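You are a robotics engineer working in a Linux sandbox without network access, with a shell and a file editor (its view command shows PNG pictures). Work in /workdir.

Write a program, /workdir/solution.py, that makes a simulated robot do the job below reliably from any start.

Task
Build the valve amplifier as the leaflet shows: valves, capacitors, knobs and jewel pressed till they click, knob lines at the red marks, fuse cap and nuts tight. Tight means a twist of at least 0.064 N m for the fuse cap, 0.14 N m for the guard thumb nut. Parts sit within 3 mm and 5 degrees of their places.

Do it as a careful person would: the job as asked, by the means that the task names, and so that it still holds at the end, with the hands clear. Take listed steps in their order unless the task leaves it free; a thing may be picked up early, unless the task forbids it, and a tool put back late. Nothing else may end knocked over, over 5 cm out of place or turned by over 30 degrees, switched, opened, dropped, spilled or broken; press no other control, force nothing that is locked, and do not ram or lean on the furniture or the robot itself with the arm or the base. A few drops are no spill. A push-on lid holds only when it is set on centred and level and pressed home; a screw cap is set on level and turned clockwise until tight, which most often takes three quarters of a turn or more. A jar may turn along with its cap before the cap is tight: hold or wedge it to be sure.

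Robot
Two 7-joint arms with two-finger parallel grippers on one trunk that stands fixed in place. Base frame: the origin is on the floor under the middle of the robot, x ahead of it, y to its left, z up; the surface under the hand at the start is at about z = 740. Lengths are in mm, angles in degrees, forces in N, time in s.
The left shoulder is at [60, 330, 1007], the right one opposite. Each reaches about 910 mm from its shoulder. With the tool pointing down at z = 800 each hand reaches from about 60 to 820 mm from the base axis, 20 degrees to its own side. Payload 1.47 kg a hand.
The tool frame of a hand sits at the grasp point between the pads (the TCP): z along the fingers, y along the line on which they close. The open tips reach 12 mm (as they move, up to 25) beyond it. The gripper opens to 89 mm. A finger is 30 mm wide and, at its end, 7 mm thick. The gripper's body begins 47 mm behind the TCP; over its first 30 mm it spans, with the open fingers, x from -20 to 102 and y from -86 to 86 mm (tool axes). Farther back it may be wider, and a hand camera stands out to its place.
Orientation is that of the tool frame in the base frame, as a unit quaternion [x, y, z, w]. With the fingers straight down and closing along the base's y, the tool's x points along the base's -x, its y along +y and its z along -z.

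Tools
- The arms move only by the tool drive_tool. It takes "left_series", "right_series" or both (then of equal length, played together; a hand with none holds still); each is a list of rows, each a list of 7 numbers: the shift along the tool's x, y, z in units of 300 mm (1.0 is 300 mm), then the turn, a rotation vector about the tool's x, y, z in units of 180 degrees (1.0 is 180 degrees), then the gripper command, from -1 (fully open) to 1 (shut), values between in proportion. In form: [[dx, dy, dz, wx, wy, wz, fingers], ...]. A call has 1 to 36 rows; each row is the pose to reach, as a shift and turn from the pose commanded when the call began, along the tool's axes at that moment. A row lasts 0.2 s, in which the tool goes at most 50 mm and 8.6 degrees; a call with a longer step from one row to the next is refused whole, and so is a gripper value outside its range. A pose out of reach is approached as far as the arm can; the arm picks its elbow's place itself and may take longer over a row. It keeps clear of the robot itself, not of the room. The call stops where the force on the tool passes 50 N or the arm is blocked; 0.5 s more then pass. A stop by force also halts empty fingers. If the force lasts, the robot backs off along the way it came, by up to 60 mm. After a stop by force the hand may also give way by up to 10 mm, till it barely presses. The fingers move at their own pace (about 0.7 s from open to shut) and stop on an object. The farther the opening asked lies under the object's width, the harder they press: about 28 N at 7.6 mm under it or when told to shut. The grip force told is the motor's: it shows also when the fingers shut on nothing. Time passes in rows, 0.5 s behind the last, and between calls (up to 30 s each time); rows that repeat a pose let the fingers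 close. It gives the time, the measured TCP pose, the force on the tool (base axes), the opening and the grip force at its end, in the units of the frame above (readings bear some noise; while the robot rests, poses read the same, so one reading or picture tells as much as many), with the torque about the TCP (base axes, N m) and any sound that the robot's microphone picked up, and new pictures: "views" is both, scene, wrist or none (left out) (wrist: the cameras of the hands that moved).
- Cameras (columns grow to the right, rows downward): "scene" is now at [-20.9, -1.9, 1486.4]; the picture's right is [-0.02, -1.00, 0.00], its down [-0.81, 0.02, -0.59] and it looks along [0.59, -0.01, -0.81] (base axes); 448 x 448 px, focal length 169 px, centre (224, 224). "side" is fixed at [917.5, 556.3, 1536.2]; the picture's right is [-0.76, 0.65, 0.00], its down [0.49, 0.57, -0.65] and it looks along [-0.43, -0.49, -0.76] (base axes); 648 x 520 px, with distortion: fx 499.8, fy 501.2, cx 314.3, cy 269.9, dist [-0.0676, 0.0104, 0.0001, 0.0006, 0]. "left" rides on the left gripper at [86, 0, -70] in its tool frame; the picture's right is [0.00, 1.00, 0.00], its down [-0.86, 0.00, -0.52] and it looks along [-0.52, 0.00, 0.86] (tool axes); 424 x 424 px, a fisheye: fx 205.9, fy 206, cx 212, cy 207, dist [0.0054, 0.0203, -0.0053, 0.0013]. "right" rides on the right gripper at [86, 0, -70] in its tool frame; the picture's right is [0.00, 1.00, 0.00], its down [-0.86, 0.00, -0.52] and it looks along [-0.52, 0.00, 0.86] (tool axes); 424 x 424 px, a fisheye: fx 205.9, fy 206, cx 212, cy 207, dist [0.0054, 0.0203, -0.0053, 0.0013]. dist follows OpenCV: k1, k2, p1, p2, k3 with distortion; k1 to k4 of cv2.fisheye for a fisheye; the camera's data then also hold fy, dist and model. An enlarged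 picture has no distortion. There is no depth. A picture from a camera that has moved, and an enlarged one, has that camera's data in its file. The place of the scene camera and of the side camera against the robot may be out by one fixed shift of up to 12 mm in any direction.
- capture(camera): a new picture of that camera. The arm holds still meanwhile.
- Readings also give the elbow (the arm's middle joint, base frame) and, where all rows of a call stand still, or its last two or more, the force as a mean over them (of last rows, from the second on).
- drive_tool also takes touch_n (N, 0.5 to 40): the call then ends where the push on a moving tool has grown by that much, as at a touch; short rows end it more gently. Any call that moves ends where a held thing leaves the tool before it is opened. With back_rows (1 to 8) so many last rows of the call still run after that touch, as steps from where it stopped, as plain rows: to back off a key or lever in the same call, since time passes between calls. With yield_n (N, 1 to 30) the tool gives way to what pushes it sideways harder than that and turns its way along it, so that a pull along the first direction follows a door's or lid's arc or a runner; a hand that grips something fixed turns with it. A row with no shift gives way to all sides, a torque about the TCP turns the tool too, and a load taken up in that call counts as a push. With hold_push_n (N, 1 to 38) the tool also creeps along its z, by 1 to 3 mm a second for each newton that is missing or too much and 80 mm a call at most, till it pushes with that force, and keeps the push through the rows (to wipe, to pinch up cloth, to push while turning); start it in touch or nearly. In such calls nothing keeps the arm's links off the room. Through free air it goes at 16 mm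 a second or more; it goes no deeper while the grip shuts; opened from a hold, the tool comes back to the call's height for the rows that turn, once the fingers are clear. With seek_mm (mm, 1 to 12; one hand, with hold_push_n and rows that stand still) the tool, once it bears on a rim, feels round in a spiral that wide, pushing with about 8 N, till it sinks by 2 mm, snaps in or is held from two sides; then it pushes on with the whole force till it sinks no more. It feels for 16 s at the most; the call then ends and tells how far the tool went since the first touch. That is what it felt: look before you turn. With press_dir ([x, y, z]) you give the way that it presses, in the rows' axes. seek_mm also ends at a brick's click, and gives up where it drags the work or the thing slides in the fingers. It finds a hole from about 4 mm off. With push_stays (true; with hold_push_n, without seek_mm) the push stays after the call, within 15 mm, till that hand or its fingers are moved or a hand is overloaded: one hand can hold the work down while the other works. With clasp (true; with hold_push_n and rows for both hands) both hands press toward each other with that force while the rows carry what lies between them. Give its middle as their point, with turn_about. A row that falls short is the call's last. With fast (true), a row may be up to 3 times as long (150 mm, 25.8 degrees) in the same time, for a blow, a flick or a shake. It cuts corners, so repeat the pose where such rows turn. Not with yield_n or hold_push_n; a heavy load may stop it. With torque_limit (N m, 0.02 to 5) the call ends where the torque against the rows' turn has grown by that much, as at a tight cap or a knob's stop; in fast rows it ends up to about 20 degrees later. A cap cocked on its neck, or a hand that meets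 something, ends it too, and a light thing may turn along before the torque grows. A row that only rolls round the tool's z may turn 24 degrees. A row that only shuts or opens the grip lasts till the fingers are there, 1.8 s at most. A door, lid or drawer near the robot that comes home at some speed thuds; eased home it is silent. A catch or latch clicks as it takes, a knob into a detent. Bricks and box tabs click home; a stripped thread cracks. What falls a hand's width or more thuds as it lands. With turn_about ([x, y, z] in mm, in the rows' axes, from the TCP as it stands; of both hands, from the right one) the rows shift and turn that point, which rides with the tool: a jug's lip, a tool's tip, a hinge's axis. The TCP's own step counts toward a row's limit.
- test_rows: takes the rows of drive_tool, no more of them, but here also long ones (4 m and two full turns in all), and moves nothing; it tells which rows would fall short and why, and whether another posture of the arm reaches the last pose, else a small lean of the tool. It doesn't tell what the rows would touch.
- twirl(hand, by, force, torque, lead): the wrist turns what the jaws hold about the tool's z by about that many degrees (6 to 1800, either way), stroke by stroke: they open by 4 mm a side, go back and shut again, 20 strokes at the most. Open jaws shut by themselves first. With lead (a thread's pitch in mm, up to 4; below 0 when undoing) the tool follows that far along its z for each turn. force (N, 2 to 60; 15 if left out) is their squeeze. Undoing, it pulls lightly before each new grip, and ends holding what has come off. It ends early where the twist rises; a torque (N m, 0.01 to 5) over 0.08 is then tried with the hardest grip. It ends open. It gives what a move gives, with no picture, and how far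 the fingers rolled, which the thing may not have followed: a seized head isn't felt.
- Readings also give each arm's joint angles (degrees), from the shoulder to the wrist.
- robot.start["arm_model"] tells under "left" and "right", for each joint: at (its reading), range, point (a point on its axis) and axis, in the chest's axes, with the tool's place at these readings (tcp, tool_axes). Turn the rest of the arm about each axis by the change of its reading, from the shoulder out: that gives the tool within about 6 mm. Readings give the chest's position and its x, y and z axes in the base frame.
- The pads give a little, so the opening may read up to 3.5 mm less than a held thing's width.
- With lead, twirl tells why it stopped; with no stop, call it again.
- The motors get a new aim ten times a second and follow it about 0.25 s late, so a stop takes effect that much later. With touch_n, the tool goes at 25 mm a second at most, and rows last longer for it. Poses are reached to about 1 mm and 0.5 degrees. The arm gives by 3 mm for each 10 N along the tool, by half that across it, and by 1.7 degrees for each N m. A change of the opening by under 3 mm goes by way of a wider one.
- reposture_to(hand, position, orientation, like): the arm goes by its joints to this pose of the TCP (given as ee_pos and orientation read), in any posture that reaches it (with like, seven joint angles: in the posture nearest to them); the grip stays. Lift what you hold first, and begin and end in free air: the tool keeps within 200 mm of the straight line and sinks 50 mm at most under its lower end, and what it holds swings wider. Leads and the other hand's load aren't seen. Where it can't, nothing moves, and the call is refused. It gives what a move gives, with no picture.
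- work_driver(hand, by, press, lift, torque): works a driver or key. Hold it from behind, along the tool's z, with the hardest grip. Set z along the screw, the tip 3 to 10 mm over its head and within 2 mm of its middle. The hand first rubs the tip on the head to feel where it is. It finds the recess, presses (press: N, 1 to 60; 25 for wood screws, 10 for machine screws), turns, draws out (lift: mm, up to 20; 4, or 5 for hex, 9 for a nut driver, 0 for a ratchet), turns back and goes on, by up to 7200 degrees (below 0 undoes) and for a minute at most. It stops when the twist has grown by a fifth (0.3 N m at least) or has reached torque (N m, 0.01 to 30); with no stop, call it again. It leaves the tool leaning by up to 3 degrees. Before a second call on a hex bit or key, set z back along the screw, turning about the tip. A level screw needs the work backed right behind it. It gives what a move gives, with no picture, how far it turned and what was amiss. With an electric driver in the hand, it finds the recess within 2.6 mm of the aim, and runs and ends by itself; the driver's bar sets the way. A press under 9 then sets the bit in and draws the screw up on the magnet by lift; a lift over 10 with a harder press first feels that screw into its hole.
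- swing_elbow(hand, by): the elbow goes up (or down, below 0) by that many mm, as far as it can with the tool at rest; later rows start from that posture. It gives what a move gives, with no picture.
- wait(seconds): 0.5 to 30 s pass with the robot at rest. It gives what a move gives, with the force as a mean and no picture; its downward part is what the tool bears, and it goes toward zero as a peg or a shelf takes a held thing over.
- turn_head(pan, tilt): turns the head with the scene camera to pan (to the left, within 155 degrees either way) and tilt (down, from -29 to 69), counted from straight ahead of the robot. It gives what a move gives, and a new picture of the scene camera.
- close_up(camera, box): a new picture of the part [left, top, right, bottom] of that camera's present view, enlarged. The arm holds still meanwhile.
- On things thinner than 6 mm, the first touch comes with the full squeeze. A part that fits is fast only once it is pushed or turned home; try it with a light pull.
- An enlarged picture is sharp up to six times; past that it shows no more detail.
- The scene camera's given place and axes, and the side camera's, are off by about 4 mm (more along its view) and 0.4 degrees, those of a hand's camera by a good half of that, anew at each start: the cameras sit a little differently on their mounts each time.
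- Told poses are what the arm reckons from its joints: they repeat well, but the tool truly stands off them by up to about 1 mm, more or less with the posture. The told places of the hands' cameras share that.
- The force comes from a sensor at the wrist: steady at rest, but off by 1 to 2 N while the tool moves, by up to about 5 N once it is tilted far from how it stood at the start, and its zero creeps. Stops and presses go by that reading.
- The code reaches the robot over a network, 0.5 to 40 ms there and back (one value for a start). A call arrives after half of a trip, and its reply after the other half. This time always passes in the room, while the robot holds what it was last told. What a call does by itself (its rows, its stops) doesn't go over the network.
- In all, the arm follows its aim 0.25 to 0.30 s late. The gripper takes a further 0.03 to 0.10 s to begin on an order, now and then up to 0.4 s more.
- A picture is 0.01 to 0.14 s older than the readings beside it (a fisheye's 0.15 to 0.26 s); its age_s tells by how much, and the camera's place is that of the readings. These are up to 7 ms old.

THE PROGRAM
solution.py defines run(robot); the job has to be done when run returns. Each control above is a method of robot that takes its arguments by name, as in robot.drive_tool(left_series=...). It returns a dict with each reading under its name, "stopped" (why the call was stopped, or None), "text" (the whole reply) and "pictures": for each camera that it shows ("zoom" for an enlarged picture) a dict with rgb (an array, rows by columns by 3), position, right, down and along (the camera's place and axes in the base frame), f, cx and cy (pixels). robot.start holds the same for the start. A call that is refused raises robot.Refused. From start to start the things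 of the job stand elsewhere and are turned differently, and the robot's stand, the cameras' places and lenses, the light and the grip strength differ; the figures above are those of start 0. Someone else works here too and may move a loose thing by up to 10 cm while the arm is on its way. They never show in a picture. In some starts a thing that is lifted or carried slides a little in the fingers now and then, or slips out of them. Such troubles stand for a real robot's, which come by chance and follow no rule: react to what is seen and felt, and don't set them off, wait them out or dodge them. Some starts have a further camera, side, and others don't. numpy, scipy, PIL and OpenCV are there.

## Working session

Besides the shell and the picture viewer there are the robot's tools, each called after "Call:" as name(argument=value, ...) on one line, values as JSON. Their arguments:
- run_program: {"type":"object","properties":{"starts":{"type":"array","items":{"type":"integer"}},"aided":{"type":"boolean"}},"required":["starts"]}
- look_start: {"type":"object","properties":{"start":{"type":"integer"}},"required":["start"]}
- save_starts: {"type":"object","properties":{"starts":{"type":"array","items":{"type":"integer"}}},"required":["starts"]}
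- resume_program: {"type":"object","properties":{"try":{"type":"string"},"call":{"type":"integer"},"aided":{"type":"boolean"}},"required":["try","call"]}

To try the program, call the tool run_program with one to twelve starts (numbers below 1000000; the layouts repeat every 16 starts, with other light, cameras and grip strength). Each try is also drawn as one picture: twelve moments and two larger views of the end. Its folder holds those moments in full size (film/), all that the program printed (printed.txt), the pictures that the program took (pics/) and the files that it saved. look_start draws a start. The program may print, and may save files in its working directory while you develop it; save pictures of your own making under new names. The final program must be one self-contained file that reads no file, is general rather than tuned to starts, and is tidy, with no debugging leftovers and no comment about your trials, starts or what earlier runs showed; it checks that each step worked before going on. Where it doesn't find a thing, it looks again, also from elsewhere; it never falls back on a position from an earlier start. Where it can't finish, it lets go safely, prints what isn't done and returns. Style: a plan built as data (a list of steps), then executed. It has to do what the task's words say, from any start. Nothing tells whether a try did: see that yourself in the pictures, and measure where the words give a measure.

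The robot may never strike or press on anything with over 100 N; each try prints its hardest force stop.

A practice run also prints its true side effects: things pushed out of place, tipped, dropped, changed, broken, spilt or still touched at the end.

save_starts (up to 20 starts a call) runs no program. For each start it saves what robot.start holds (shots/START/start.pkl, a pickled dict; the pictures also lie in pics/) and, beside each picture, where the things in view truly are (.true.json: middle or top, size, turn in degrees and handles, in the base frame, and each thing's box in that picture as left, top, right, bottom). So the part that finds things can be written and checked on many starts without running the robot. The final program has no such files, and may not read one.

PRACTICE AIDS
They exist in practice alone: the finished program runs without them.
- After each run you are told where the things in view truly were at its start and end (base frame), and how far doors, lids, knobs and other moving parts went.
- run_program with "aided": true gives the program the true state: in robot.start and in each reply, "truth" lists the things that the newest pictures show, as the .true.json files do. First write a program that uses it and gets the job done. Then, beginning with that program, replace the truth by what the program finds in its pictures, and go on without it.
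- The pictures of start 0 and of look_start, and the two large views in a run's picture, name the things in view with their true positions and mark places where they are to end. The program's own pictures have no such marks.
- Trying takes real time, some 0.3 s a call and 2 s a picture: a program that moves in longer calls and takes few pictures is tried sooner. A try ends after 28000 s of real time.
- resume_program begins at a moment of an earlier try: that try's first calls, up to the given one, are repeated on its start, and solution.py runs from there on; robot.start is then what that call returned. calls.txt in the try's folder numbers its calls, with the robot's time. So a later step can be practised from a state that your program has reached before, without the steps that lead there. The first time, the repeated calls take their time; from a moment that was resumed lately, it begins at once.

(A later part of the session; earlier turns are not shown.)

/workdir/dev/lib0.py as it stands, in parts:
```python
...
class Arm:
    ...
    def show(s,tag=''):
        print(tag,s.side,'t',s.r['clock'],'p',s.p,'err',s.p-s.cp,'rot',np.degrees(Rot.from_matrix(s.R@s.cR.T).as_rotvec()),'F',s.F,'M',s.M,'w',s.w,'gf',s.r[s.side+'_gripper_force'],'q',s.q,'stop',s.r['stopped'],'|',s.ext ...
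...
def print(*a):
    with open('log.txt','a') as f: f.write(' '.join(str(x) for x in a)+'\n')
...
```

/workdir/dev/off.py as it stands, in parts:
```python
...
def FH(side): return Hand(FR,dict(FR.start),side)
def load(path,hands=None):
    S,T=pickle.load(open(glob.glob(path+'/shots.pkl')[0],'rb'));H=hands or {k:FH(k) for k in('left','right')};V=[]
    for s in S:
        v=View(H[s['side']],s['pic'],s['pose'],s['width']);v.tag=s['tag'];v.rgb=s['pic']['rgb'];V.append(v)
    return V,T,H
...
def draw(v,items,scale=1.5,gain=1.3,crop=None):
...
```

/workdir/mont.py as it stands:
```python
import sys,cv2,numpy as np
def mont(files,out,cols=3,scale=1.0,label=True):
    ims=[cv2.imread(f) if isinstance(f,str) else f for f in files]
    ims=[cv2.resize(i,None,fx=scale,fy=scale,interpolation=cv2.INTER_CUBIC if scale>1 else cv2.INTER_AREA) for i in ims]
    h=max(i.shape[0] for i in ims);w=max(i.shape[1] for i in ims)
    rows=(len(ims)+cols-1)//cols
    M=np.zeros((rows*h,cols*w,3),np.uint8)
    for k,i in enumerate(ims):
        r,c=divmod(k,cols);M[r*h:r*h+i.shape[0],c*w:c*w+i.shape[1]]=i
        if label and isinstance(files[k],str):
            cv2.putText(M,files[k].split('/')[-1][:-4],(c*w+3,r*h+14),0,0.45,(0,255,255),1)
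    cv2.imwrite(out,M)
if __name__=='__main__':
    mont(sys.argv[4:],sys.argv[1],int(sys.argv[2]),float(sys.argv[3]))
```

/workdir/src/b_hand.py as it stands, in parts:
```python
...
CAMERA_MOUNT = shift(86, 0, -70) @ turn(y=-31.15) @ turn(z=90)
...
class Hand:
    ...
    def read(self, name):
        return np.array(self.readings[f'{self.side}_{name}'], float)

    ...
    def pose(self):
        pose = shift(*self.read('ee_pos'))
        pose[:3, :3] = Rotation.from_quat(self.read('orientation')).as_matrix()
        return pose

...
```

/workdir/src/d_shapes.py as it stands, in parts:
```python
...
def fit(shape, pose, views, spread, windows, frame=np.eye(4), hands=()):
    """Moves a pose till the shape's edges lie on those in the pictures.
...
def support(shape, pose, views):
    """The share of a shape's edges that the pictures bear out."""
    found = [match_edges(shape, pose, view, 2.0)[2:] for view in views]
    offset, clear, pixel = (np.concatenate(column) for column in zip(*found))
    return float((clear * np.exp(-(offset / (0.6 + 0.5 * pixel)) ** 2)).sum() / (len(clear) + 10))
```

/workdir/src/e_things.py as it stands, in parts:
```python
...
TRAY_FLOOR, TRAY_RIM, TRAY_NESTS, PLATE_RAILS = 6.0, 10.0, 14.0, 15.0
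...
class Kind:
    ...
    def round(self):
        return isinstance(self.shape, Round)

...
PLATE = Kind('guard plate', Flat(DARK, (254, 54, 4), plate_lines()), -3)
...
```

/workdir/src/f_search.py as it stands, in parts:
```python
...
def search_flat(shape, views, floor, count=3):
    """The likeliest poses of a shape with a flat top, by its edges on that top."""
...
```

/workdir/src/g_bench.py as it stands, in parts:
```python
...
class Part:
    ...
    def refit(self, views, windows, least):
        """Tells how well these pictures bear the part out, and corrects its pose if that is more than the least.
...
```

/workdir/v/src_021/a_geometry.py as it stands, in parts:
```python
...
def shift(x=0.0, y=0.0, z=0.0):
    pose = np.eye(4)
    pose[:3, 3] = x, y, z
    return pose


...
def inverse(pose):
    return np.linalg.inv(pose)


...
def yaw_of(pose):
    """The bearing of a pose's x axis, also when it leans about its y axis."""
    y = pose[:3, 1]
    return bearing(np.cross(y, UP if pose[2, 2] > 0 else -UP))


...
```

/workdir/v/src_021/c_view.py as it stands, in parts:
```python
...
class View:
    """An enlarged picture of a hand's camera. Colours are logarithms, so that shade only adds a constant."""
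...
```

```bash
cd /workdir && cat > dev/pics.py <<'EOF'
exec(open('/workdir/dev/off.py').read())
import json
from PIL import Image
HH=FH('left')
def pic(d,n,width=0):
    j=json.load(open(f'{d}/pics/{int(n):03d}_zoom.json'));j['rgb']=np.array(Image.open(f'{d}/pics/{int(n):03d}_zoom.png').convert('RGB'))
    cam=np.eye(4);cam[:3,:3]=np.array([j['right'],j['down'],j['along']]).T;cam[:3,3]=j['position']
    v=View(HH,j,cam@inverse(CAMERA_MOUNT),width);v.rgb=j['rgb'];return v
def nums(d): return sorted(int(f.split('/')[-1].split('_')[0]) for f in glob.glob(d+'/pics/*_zoom.png'))
EOF
cat > dev/t19.py <<'EOF'
exec(open('/workdir/dev/pics.py').read())
d='runs/026_start46';N=nums(d)
for name,ns in (('first',N[:36]),('after drag',[n for n in N if 850<n<926])):
    V=[pic(d,n) for n in ns];print(name,len(V))
    for floor in (PLATE_RAILS,TRAY_FLOOR,0):
        for p in search_flat(PLATE.shape,V,floor,2):
            P=Part(PLATE,p);s=P.refit(V,(6,4,3,2),0.25);print(floor,p[:3,3],round(yaw_of(p)),round(s,2),P.pose[:3,3],round(yaw_of(P.pose)),[round(support(PLATE.shape,fit(PLATE.shape,P.pose@shift(x=k*21.43),V,(3,1,0,0,0,1),(3,2)),V),2) for k in range(-2,3)])
            if floor==PLATE_RAILS and s>0.3: best=P
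for n in (928,931):
    v=pic(d,n,64);print(n,[round(support(PLATE.shape,fit(PLATE.shape,best.pose@shift(x=k*21.43),[v],(3,3,0,0,0,1),(4,3,2)),[v]),2) for k in range(-2,3)])
cv2.imwrite('v/show.png',np.hstack([draw(pic(d,n,64),[(PLATE.shape,best.pose)],1.5) for n in (928,931)]))
EOF
python3 dev/t19.py
```

```text
first 36
15.0 [768. 162. 755.] 84 0.52 [768.25 162.74 752.31] 85 [0.42, 0.47, 0.62, 0.47, 0.41]
15.0 [768. 162. 755.] -96 0.52 [768.25 162.74 752.31] -95 [0.41, 0.47, 0.62, 0.47, 0.42]
6.0 [768. 162. 746.] 84 0.52 [768.25 162.74 752.27] 85 [0.42, 0.47, 0.62, 0.47, 0.41]
6.0 [768. 162. 746.] -96 0.52 [768.25 162.74 752.27] -95 [0.41, 0.47, 0.62, 0.47, 0.42]
0 [768. 162. 740.] 84 0.52 [768.25 162.75 752.28] 85 [0.42, 0.47, 0.62, 0.47, 0.41]
0 [768. 162. 740.] -96 0.52 [768.25 162.75 752.28] -95 [0.41, 0.47, 0.62, 0.47, 0.42]
after drag 36
15.0 [756. 192. 755.] 84 0.54 [757.21 192.64 752.51] 85 [0.41, 0.48, 0.64, 0.48, 0.43]
15.0 [756. 192. 755.] -96 0.54 [757.21 192.64 752.51] -95 [0.43, 0.48, 0.64, 0.48, 0.41]
6.0 [756. 192. 746.] 84 0.54 [757.21 192.63 752.48] 85 [0.4, 0.48, 0.64, 0.48, 0.43]
6.0 [756. 192. 746.] -96 0.54 [757.21 192.63 752.48] -95 [0.43, 0.48, 0.64, 0.48, 0.4]
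0 [759. 192. 740.] 84 0.54 [757.19 192.64 752.47] 85 [0.41, 0.48, 0.64, 0.48, 0.43]
0 [759. 192. 740.] -96 0.54 [757.19 192.64 752.47] -95 [0.43, 0.48, 0.64, 0.48, 0.41]
928 [0.55, 0.62, 0.83, 0.63, 0.58]
931 [0.57, 0.62, 0.79, 0.67, 0.63]
```

```bash
cd /workdir && awk '/^STATE 14/{f=1} /^TROUBLE/{if(f)exit} f' runs/021_start42/log.txt | tail -26 | cut -c1-120 | grep -v sink; echo; awk '/^STATE 14/{f=1} /^TROUBLE/{if(f)exit} f' runs/021_start41/log.txt | grep -v sink | sed -n 20,50p | cut -c1-120; for s in 38 39 40 43 44 45; do echo $s; awk '/^STATE 14/{f=1} /^aligned/{if(f)g=1} /^entered/{if(f)exit} g' runs/021_start$s/log.txt | grep "#" | sed -E 's/.*p\[[^ ]* +[^ ]+ +([0-9.]+) *\] F/\1 /; s/ w.*//' | tr '\n' ';' | tr -s ' '; echo; done
```

```text
chassis [ 0.21  0.42 -0.  ] 0.01 support 0.44
   INHAND err [ 0.25 -0.58 -0.06] tilt 0 0.1 yaw 
   #751 1089.2 l drive 12 {'touch_n': 3} p[549.4  15.4 913.9] F[ 0.7 -0.5 -1.6] M[0.07 0.08 0.  ] w54.1 q=[-2  1 63  5] 
   #752 1090.4 l drive 3  p[548.3  16.1 913.5] F[ 0.8 -0.8 -2. ] M[ 0.12  0.1  -0.01] w54.1 q=[-2  0 62  5] 
aligned [-0.4   0.44  2.33] [ 0.04 -0.29 -0.4 ]
   #753 1091.3 l drive 2  p[548.6  16.  911.8] F[ 0.2 -1.  -1.7] M[ 0.13  0.02 -0.01] w54.1 q=[-2  0 62  5] 
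   #754 1092.3 l drive 2  p[548.4  16.1 910.4] F[ 0.6 -1.1 -1.8] M[ 0.16  0.08 -0.01] w54.1 q=[-2  0 62  5] 
   #755 1093.2 l drive 2  p[548.5  15.9 909.4] F[ 0.5 -0.9 -1. ] M[ 0.1  -0.02 -0.01] w54.1 q=[-2  0 61  5] 
   #756 1094.1 l drive 2  p[548.3  15.4 908.8] F[ 1.2 -0.9  0.8] M[ 0.03 -0.2   0.04] w54.1 q=[-2  0 60  5] 
   #757 1095.1 l drive 2  p[548.4  15.6 907.3] F[ 0.3 -0.1  1.1] M[-0.03 -0.17  0.03] w54.1 q=[-2  0 60  5] 
   #758 1096.0 l drive 2  p[548.7  15.4 905.7] F[ 0.7 -0.8  1. ] M[ 0.02 -0.16  0.01] w54.1 q=[-2  0 60  5] 
   #759 1097.0 l drive 2  p[548.3  15.3 904.2] F[1.1 0.5 2. ] M[-0.04 -0.11 -0.01] w54.1 q=[-2  0 60  5] 
   #760 1097.9 l drive 2  p[548.5  15.5 902.7] F[ 1.  -0.4  0.7] M[ 0.02 -0.12 -0.02] w54.1 q=[-2  0 60  5] 
   #761 1098.8 l drive 2  p[548.5  15.7 902.7] F[-0.6 -0.7  3.2] M[ 0.02 -0.08 -0.03] w54.1 q=[-2  0 60  5] 
entered [-0.08  0.01  8.53]

   #780 picture
   #781 1095.7 l repos   p[337.5  53.7 965. ] F[-0.3 -0.1 -0.7] M[ 0.01 -0.04  0.  ] w54.0 q=[ -5  -2  62 -88] 
   #782 1096.7 l drive 2  p[336.8  52.4 965.5] F[-0.3 -0.1 -0.5] M[ 0.02 -0.03 -0.01] w54.0 q=[ -5  -2  62 -88] 
   #783 picture
chassis [0.11 0.3  0.  ] -0.11 support 0.63
   #784 1098.1 l drive 4  p[416.1 -24.8 964.5] F[-0.5  0.1 -0.4] M[-0.02 -0.05  0.  ] w54.0 q=[ -5   0  64 -90] 
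   #785 1102.1 l drive 17 {'touch_n': 3} p[415.6 -23.6 921.9] F[-0.5  0.  -0.5] M[-0.01 -0.07  0.  ] w54.0 q=[ -4   0  5
   #786 picture
chassis [ 0.15 -0.24 -0.  ] 0.0 support 0.43
   INHAND err [-4.96  0.07  0.35] tilt 0 0.2 yaw 
   #787 1105.1 l drive 12 {'touch_n': 3} p[415.4 -24.7 911.8] F[-0.5  0.1 -0.4] M[-0.01 -0.06  0.  ] w54.0 q=[ -4   0  5
   #788 1106.2 l drive 3  p[415.7 -23.6 912. ] F[-0.4  0.  -0.7] M[ 0.   -0.05  0.  ] w54.0 q=[ -4   0  55 -90] 
aligned [0.26 0.55 2.42] [-0.37 -0.33 -0.14]
   #789 1107.2 l drive 2  p[415.5 -23.4 910.5] F[-0.6  0.3 -0.5] M[-0.04 -0.08  0.  ] w54.0 q=[ -4   0  55 -90] 
   #790 1108.2 l drive 2  p[415.5 -24.  909.2] F[-0.6  0.1  0.2] M[-0.04  0.   -0.02] w54.0 q=[ -4   1  54 -90] 
   #791 1109.1 l drive 2  p[415.6 -24.2 909.2] F[-0.7 -0.1  3. ] M[-0.09  0.1  -0.11] w54.0 q=[ -4   1  54 -90] 
   #792 1110.1 l drive 2  p[415.6 -24.3 909.1] F[-1.9  1.6  6.3] M[ 0.   -0.01  0.03] w54.0 q=[ -4   1  54 -90] 
feel [ 0.17 -0.19 -0.48] [-1.4  1.6  6.8]
   #793 1111.0 l drive 2  p[415.6 -24.3 911.2] F[-0.4 -0.1 -0.6] M[ 0.02 -0.04 -0.01] w54.0 q=[ -4   0  55 -90] 
   #794 1112.2 l drive 3  p[414.9 -23.5 912.2] F[-0.7  0.1 -0.5] M[ 0.   -0.09 -0.01] w54.0 q=[ -4   0  56 -90] 
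aligned [ 0.3  -0.18  2.62] [ 0.18  0.15 -0.13]
   #795 1113.2 l drive 2  p[414.9 -22.5 910.5] F[-0.4  0.4 -0.5] M[-0.05 -0.04  0.01] w54.0 q=[ -4   0  56 -90] 
   #796 1114.1 l drive 2  p[415.  -22.6 908.8] F[-0.5  0.1  0. ] M[-0.05 -0.03  0.  ] w54.0 q=[ -4   0  56 -90] 
   #797 1115.1 l drive 2  p[415.1 -22.8 908.8] F[-0.8  0.6  2.9] M[-0.19  0.1  -0.12] w54.0 q=[ -4   1  55 -90] 
   #798 1116.1 l drive 2  p[415.3 -22.9 908.7] F[-1.6  1.3  6.3] M[-0.08  0.04 -0.04] w54.0 q=[ -4   0  55 -90] 
feel [-0.32  1.37 -0.88] [-1.1  1.3  6.8]
   #799 1117.0 l drive 2  p[415.2 -22.8 911.2] F[-0.4  0.1 -0.6] M[-0.02 -0.05  0.  ] w54.0 q=[ -4   0  56 -90] 
   #800 1118.2 l drive 3  p[414.1 -22.8 911.9] F[-0.6  0.1 -0.6] M[-0.02 -0.07  0.  ] w54.0 q=[ -4   0  56 -90] 
aligned [-0.48 -0.51  2.32] [0.07 0.1  0.38]
   #801 1119.1 l drive 2  p[414.2 -23.  910.9] F[-0.4  0.  -0.5] M[-0.01 -0.04 -0.01] w54.0 q=[ -4   0  56 -90] 
   #802 1120.1 l drive 2  p[414.  -22.8 909.2] F[-0.6  0.2 -0.5] M[-0.03 -0.07  0.  ] w54.0 q=[ -4   0  56 -90] 
38
911.1 [ 0.2 0.4 -1.8] M[-0.06 0.01 0.03];909.6 [ 0.1 0.1 -1.9] M[-0.02 0. 0.03];908.2 [ 0.5 0.4 -1.1] M[ 0.05 0.02 -0.02];906.5 [ 2. 0.5 -2.1] M[-0.03 -0.01 -0.16];904.9 [ 1.2 0.7 -1.6] M[-0.02 -0.03 -0.11];894.6 [ 0.7 0.4 -2. ] M[-0.06 0.01 -0.02];893.2 [ 0.5 0.4 -1.8] M[-0.05 -0.01 -0.01];893.1 [-0.3 0.5 0.1] M[-0.22 -0.08 -0.02];893. [-1. 1.3 3.2] M[ 0.03 0.02 -0.03];
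39
910.9 [-0.6 -0.9 -2.2] M[ 0.14 -0.09 0. ];909.5 [-0.8 -0.8 -1.9] M[ 0.12 -0.11 0. ];907.8 [-0.8 -0.8 -2. ] M[ 0.13 -0.12 0.01];906.5 [-0.7 -0.7 -2. ] M[ 0.11 -0.09 0. ];905. [-0.6 -0.6 -2. ] M[ 0.1 -0.08 0.01];895. [-0.6 -0.6 -2. ] M[ 0.11 -0.1 0. ];893.6 [-0.7 -0.6 -2.2] M[ 0.11 -0.11 -0.01];893.5 [-0.6 -0.3 0.8] M[ 0.13 -0.07 -0.03];893.5 [-1.2 0. 3. ] M[ 0.15 -0.05 -0.03];
40
911.5 [-0.8 -0.2 -2.7] M[ 0.03 -0.12 0. ];909.9 [-1.2 0.2 -2.8] M[-0.04 -0.2 -0.01];908.3 [-0.8 0. -2.7] M[ 0. -0.13 -0.01];906.5 [-0.8 -0.2 -2.5] M[ 0.03 -0.13 -0.01];895.4 [-0.7 -0.1 -2.5] M[ 0.01 -0.1 -0.01];894. [-0.7 -0.1 -2.6] M[ 0.02 -0.11 -0.01];893.4 [-0.7 0. -1.4] M[ 0.03 -0.18 0. ];893.4 [-0.3 0.2 1.2] M[ 0.16 -0.35 0.03];893.2 [-1.7 1. 3.7] M[ 0.09 -0.24 0.05];
43
911.1 [ 0.4 0. -1.1] M[0. 0.05 0. ];909.7 [ 0.3 0.1 -0.9] M[-0.02 0.04 0. ];908.1 [ 0.4 0.1 -1.1] M[-0.02 0.05 0. ];906.5 [ 0.3 0.1 -1.1] M[-0.02 0.04 0. ];905. [ 0.4 0. -1.1] M[0.01 0.05 0. ];896.8 [ 0.5 -0.2 -1.3] M[ 0.01 0.07 -0.02];896. [ 0.3 -0.9 -1.2] M[-0.01 0.09 -0.11];894.3 [ 0.2 -0.9 -0.9] M[ 0.02 0.04 -0.09];893.4 [ 0.4 -0.5 1. ] M[ 0.1 0.2 -0.08];893.4 [-0.1 0. 3. ] M[-0.05 -0.11 -0.05];
44
910.5 [-0.7 0.3 -0.9] M[-0.05 -0.1 0. ];909. [-0.3 0.2 -0.9] M[-0.05 -0.03 0.01];907.4 [-0.6 0.4 -1.6] M[-0.08 -0.07 0. ];906. [-0.2 0.6 -1.2] M[-0.11 -0.02 0.01];904.4 [-0.4 0.3 -1.3] M[-0.07 -0.03 0.01];894.9 [-0.2 0.1 -1.1] M[-0.05 -0.02 0. ];893.4 [-0.2 0.4 -0.5] M[-0.1 -0.03 0.01];892.9 [0. 0.7 1.7] M[-0.01 0.11 0. ];893. [-1.5 1.1 3.8] M[-0.07 -0.09 0.02];
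45
911.9 [ 0. 0. -1.1] M[ 0.01 -0.03 0. ];910.4 [ 0. 0. -1.3] M[-0.01 -0.02 0. ];908.9 [ 0. 0. -1.2] M[ 0. -0.01 0. ];907.3 [-0.1 0.2 -1.3] M[-0.03 -0.03 0. ];906. [-0.1 0.1 -1.1] M[-0.01 -0.03 0. ];895.4 [-0.1 0.1 -1.1] M[-0.01 -0.04 0. ];894.3 [-0.2 0. 0.2] M[0.01 0. 0.01];894.3 [-0.3 0.2 2.2] M[-0.09 0.02 0.01];894.3 [-1.6 0.8 5.8] M[0.09 0.05 0.03];
```

```bash
cd /workdir && wc -l src/*.py && cat src/e_things.py src/g_bench.py
```

```text
  106 src/a_geometry.py
  195 src/b_hand.py
   64 src/c_view.py
  189 src/d_shapes.py
  124 src/e_things.py
  123 src/f_search.py
  195 src/g_bench.py
  227 src/h_grasp.py
  446 src/i_work.py
   17 src/j_main.py
 1686 total
# ---------------------------------------------------------------- the amplifier and its parts

DECK = 49.0
TRAY_FLOOR, TRAY_RIM, TRAY_NESTS, PLATE_RAILS = 6.0, 10.0, 14.0, 15.0


def chassis_lines():
    lines = [rectangle(0, 60, 93.6, 32.4, 25.4, 0, 10), ring(100, -70, 68.6, 7, -1, 12),
             ring(100, -70, 69, 3.9, -1, 8), ring(-100, -70, 55.4, 3.85, 1, 8)]
    for s in (-1, 1):
        lines += [ring(78 * s, 60, 58.5, 14.1, -1), ring(78 * s, 60, 59.2, 5.7, 0, 10),
                  ring(112 * s, -12, 150.7, 2, 0, 8), ring(35 * s, -70, 62.3, 2.25, 0, 8),
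                  polygon([(35 * s - 3.5, -49), (35 * s, -55.5), (35 * s + 3.5, -49)], 50, -1, 4),
                  stroke((129.8 * s, -90, DECK), (129.8 * s, 90, DECK), (s, 0, 0), 1, 30),
                  stroke((-125, 94.9 * s, 48.6), (125, 94.9 * s, 48.6), (0, s, 0), 0, 20)]
        for x, outer, inner in ((22, 17.35, 14.5), (64, 13.85, 11.0)):
            lines += [ring(x * s, -12, 58, outer, 1, 20, (-70, 250)), ring(x * s, -12, 58, inner, -1, 20, (-70, 250))]
    return np.concatenate(lines)


def plate_lines():
    slots = [rectangle(x, 0, 4, 3, 16, 1, 3) for x in np.linspace(-75, 75, 8)]
    return np.concatenate([block((254, 54, 4), 30), ring(-112, 0, 4, 3.8, 1, 12), ring(112, 0, 4, 3.8, 1, 12), *slots])


def stripe(start, end, width, shown):
    """The two long edges of a mark that lies in a part's plane y = 0."""
    return np.concatenate([stroke(np.add(start, side * width / 2), np.add(end, side * width / 2), side, 1, 5,
                                  shown=shown) for side in np.array([(0, 1, 0), (0, -1, 0)])])


def valve_key(radius):
    return Flat(YELLOW, (0, 0, 0), stripe((radius + 0.5, 0, 5), (radius + 4, 0, 5), 2.6, (1, 0, 0.15)))


def chassis_points():
    stubs = [(s * x, y, radius, top) for s in (-1, 1) for x, y, radius, top in (
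        (78, 60, 14, 59), (22, -12, 17.5, 58), (64, -12, 14, 58), (35, -70, 3, 62.4), (112, -12, 3, 150.7))]
    stubs += [(100, -70, 7, 69), (-100, -70, 4, 55.4)]
    return np.concatenate([box_points((280, 190, DECK + 1), 8), apply(shift(0, 60, DECK), box_points((66, 52, 45))),
                           *(cylinder_points(radius, top - DECK) + (x, y, DECK) for x, y, radius, top in stubs)])


@dataclass(eq=False)
class Kind:
    """A kind of part. tips is how high above its foot the finger tips take it. Its mark lies toward its x axis."""
    name: str
    shape: object
    tips: float
    mark: object = None
    plug: object = None
    glass: object = None

    @property
    def round(self):
        return isinstance(self.shape, Round)

    @property
    def rolls(self):
        """Whether it may be found on its side."""
        return self.round and self.shape.size[2] > 1.5 * self.shape.size[0]


CHASSIS = Flat(BRIGHT, (280, 190, DECK), chassis_lines())
CHASSIS_POINTS = chassis_points()
TRAYS = [Flat(BLUE, (x, y, TRAY_RIM), block((x, y, TRAY_RIM), 40)) for x, y in ((280, 240), (230, 230))]

CAPACITOR = Kind('capacitor', Round(BLUE, ((12.4, 9.2, 55),), ((9.1, -1),)), 15,
                 plug=Round(BRIGHT, ((4.5, 0, 8),), sign=0))
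COVER = Kind('transformer cover', Flat(RED, (72, 58, 50), block((71.4, 57.4, 49.6), 12)), 22)
LARGE_VALVE = Kind('large valve', Round(DARK, ((14, 0.2, 20), (13.5, 20, 59.5)), dome=14.1), 22, valve_key(14),
                   glass=Round(BLUE, ((13.5, 20, 59.5),), dome=14.1))
SMALL_VALVE = Kind('small valve', Round(DARK, ((10.3, 0.2, 46),), dome=10.6), 21, valve_key(10.5),
                   glass=Round(BLUE, ((10, 20, 46),), dome=10.6))
FUSE = Kind('fuse', Round(BRIGHT, ((3, 0, 32),), ((3, 1),), sign=0), 22)
FUSE_CAP = Kind('fuse cap', Round(DARK, ((10.5, 0.6, 21.9),)), 8)
JEWEL = Kind('jewel', Round(RED, ((8, 0.6, 13.7),)), 5)
KNOB = Kind('knob', Round(DARK, ((13, 0.6, 17.8),)), 6,
            Flat(BRIGHT, (0, 0, 0), stripe((2, 0, 18), (12, 0, 18), 1.6, UP)))
SLEEVE = Kind('sleeve', Round(BRIGHT, ((8, 0.4, 84.9),), ((7.8, 1), (3.6, -1)), sign=0), 50)
PLATE = Kind('guard plate', Flat(DARK, (254, 54, 4), plate_lines()), -3)
NUT = Kind('thumb nut', Round(YELLOW, ((9.9, 5, 14),), ((3.4, -1),)), 5)
KINDS = [PLATE, COVER, CAPACITOR, KNOB, FUSE_CAP, JEWEL, NUT, SLEEVE, LARGE_VALVE, SMALL_VALVE, FUSE]


@dataclass
class Step:
    """One part to fit. seat is where its foot ends in the chassis' frame, entry how far over that it meets its seat.

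    facings are the bearings allowed to its x axis, and push is the most that it is pressed with.
    A valve is rocked by some degrees, so that its key finds the slot and the slot's walls turn it to the middle.
    A part may have to click, or to be turned till it takes a twist (N m).
    """
    kind: Kind
    seat: tuple
    entry: float
    facings: tuple = tuple(range(0, 360, 15))
    push: float = 4.5
    rock: float = 0.0
    click: bool = False
    twist: float = 0.0


PLAN = [
    Step(CAPACITOR, (-78, 60, 50), 9, push=22, click=True),
    Step(CAPACITOR, (78, 60, 50), 9, push=22, click=True),
    Step(COVER, (0, 60, DECK), 45, (0, 180)),
    Step(SMALL_VALVE, (-64, -12, DECK), 9, (-90,), push=16, rock=6, click=True),
    Step(LARGE_VALVE, (-22, -12, DECK), 9, (-90,), push=16, rock=4.5, click=True),
    Step(LARGE_VALVE, (22, -12, DECK), 9, (-90,), push=16, rock=4.5, click=True),
    Step(SMALL_VALVE, (64, -12, DECK), 9, (-90,), push=16, rock=6, click=True),
    Step(FUSE, (100, -70, DECK), 20),
    Step(FUSE_CAP, (100, -70, 63), 18, twist=0.064),
    Step(JEWEL, (-100, -70, DECK), 6.5, push=22, click=True),
    Step(KNOB, (-35, -70, 52), 10.5, (90,), push=22, click=True),
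    Step(KNOB, (35, -70, 52), 10.5, (90,), push=22, click=True),
    Step(SLEEVE, (-112, -12, DECK), 102),
    Step(SLEEVE, (112, -12, DECK), 102),
    Step(PLATE, (0, -12, 134), 17, (0, 180), push=10),
    Step(NUT, (-112, -12, 138), 13, twist=0.14),
    Step(NUT, (112, -12, 138), 13, twist=0.14),
]


# ---------------------------------------------------------------- what is where

@dataclass(eq=False)
class Part:
    kind: Kind
    pose: np.ndarray
    seated: bool = False

    @property
    def middle(self):
        return apply(self.pose, UP * self.kind.shape.size[2] / 2)

    @property
    def upright(self):
        return tilt_of(self.pose) < 30

    def points(self):
        return apply(self.pose, self.kind.shape.surface())

    def footprint(self, margin):
        x, y, z = self.kind.shape.size
        if self.upright and self.kind.round:
            return span(GRID, self.middle) < x / 2 + margin
        if self.upright:
            return within(self.pose, (x, y), margin)
        return within(standing(*self.middle, bearing(self.pose[:3, 2])), (z, x), margin)

    def refit(self, views, windows, least):
        """Tells how well these pictures bear the part out, and corrects its pose if that is more than the least.

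        A lying part may point either way. Like the plate, it may also rest with one end on something.
        """
        shape, free = self.kind.shape, not (self.upright and self.kind.round)
        poses = [self.pose]
        if not self.upright:
            poses.append(self.pose @ shift(z=shape.sections[0][1] + shape.size[2]) @ turn(y=180))
        poses = [fit(shape, pose, views, (5, 5, 0.15, 0, 0, 8 * free), windows) for pose in poses]
        ends = [shape] + [self.kind.plug] * bool(self.kind.plug)
        pose = max(poses, key=lambda pose: sum(support(end, pose, views) for end in ends))
        found = support(shape, pose, views)
        if len(views) > 1 and found < 0.6 and (self.kind is PLATE or not self.upright):
            propped = fit(shape, pose, views, (8, 8, 10, 10, 10, 8), np.geomspace(3 + max(shape.size) / 12, 2, 10))
            if (rival := support(shape, propped, views) - 0.1) > found:
                found, pose = rival, propped
        if found > least:
            self.pose = pose
        return found

    def find_mark(self, views):
        """Turns the pose till its mark lies on that in the pictures. Tells whether one of them shows it clearly."""
        angles = np.arange(-180, 180, 2)
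        scores = np.array([[support(self.kind.mark, self.pose @ turn(z=angle), [view]) for view in views]
                           for angle in angles])
        total = scores.sum(1)
        off = wrap(angles - angles[total.argmax()])
        weights = np.maximum(total - total.max() / 2, 0) * (abs(off) < 15) + 1e-9
        if scores.max() > 0.15:
            self.pose = self.pose @ turn(z=angles[total.argmax()] + np.average(off, weights=weights))
        return scores.max() > 0.33


def best_flat(shape, views, floor):
    poses = [fit(shape, pose, views, (9, 9, 0, 0, 0, 3), (8, 6, 4, 3, 2)) for pose in search_flat(shape, views, floor)]
    return max(poses, key=lambda pose: support(shape, pose, views))


class Bench:
    """The chassis, the trays, the parts, and the clutter round them.

    misses holds the parts that were not there for the fingers, each with the tool pose that tried to take it.
    stale tells that something is no longer where it was seen.
    """

    def __init__(self, chassis):
        self.chassis, self.trays, self.clutter = chassis, [], None
        self.parts, self.misses, self.stale = [], [], True

    def update(self, views):
        """Finds the trays, the clutter and the loose parts in pictures of the whole table.

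        The clearest parts are taken first, and the upright before the lying.
        """
        self.trays = [best_flat(shape, views, 0) for shape in TRAYS]
        self.parts = [part for part in self.parts if part.seated or part.refit(views, (3, 2), 0.4) > 0.4]
        bare = bare_table(views)
        for kind in (PLATE, COVER):
            self.find(kind, views, 0.25)
        self.clutter = self.unknown(bare)
        for view in views:
            view.hide(apply(self.chassis, corners((-135, 135, -92, 92, 30, DECK))))
        for kind in KINDS:
            self.find(kind, views, 0.45, margin=12)
        for least, kind in product((0.36, 0.25), KINDS):
            self.find(kind, views, least, on_side=True)
        self.clutter, self.stale = self.unknown(bare), False

    def unknown(self, bare):
        """The large patches that are neither bare table nor a known thing."""
        known = within(self.chassis, CHASSIS.size, 12) | (self.floors(12) > 0) | self.taken(20)
        patches = cv2.morphologyEx(np.uint8(~(bare | known)), cv2.MORPH_CLOSE, disc(21))
        _, labels, sizes, _ = cv2.connectedComponentsWithStats(cv2.morphologyEx(patches, cv2.MORPH_OPEN, disc(18)))
        return (labels > 0) & (sizes[labels, cv2.CC_STAT_AREA] * CELL ** 2 > 8000) & ~known

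    def missing(self, kind):
        return sum(step.kind is kind for step in PLAN) - sum(part.kind is kind for part in self.parts)

    def loose(self, kind):
        return [part for part in self.parts if part.kind is kind and not part.seated]

    def lose(self, part):
        """Forgets a part that is not where it was taken to be."""
        self.parts.remove(part)
        self.stale = True

    def missed(self, part):
        """The tool poses that failed to take a part of this kind at this place."""
        return [tool for old, tool in self.misses if old.kind is part.kind and span(old.middle, part.middle) < 15]

    def move_chassis(self, pose):
        for part in self.parts:
            if part.seated:
                part.pose = pose @ inverse(self.chassis) @ part.pose
        self.chassis = pose

    def floors(self, margin=0.0):
        """The height over the table of what a part would stand on."""
        return TRAY_FLOOR * np.any([within(pose, shape.size, margin) for shape, pose in zip(TRAYS, self.trays)], 0)

    def floor_under(self, point):
        return TABLE + self.floors()[cell_of(point)]

    def taken(self, margin):
        return np.any([part.footprint(margin) for part in self.parts] + [np.zeros(GRID.shape[:2], bool)], 0)

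    def candidates(self, kind, views, margin, on_side):
        """Poses in which the pictures may show a part of this kind, away from the clutter and from the known parts."""
        shape = kind.shape
        if kind is PLATE:
            return [pose for floor in (PLATE_RAILS, TRAY_FLOOR, 0) for pose in search_flat(shape, views, floor, 2)]
        if not kind.round:
            return [shift(z=self.floor_under(pose[:3, 3]) - pose[2, 3]) @ pose
                    for pose in search_flat(shape, views, TRAY_FLOOR / 2)]
        allowed = ~(self.taken(3) | within(self.chassis, CHASSIS.size, 5))
        allowed &= (cv2.dilate(np.uint8(self.clutter), disc(margin)) == 0) | (self.floors() > 0)
        poses = search_round(shape, views, self.floors(), allowed, 16)
        if kind.rolls and on_side:
            for outline, region in (shape, self.floors(-8) > 0), (kind.glass or shape, self.floors(8) == 0):
                poses += search_round(outline, views, self.floors(), allowed & region, 8, on_side=True)
        return poses

    def doubt(self, part):
        """What speaks against a part being there: that the fingers missed it, or that it is far from the work."""
        work = zip([CHASSIS, *TRAYS], [self.chassis, *self.trays])
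        gap = min(beyond(pose, shape.size, part.middle) for shape, pose in work)
        return 0.08 * len(self.missed(part)) + max(gap - 150, 0) / 1000

    def find(self, kind, views, least, margin=0, on_side=False):
        """Adds the missing parts of a kind that have this support."""
        if not self.missing(kind):
            return
        found = [Part(kind, pose) for pose in self.candidates(kind, views, margin, on_side)]
        scores = [part.refit(views, (6, 4, 3, 2)[kind.round:], least) - self.doubt(part) for part in found]
        for score, part in sorted(zip(scores, found), key=lambda entry: -entry[0]):
            if score > least and self.missing(kind) and not self.taken(2)[cell_of(part.middle)]:
                if kind.mark and part.upright:
                    part.find_mark([view for view in views if view.shows(view.project(part.middle[None]))[0]])
                self.parts.append(part)
                log('found', kind.name, round(score, 2), part.middle, 'up' if part.upright else 'lying', round(tilt_of(part.pose)))

    def clutter_points(self):
        """The clutter, taken to rise away from the robot as the leaflet does."""
        depth = np.zeros(GRID.shape[:2])
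        for row, cells in enumerate(self.clutter & np.maximum.accumulate(~self.clutter)):
            depth[row] = (depth[row - 1] + CELL) * cells
        points = GRID + np.minimum(10 + 1.8 * depth, 280)[..., None] * UP
        return points[::2, ::2][depth[::2, ::2] > 0]

    def obstacles(self, *without):
        """Points on all things but these parts."""
        points = [apply(self.chassis, CHASSIS_POINTS), self.clutter_points()]
        for shape, pose in zip(TRAYS, self.trays):
            shell = box_points(shape.size, 4)
            points += [apply(pose, shell[~within(np.eye(4), shape.size, -1, shell)]),
                       apply(pose, box_points((*shape.size[:2], TRAY_FLOOR), 12))]
        return np.concatenate(points + [part.points() for part in self.parts if part not in without])

    def free(self, cleared=False):
        """How far each place on the table is from anything outside the cleared places."""
        empty = ~(self.clutter | self.taken(0) | (self.floors() > 0) | within(self.chassis, CHASSIS.size)) | cleared
        return CELL * cv2.distanceTransform(np.pad(np.uint8(empty), 1), cv2.DIST_L2, 5)[1:-1, 1:-1]

    def seat(self, step, facing=0.0):
        return self.chassis @ standing(*step.seat, facing)
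```

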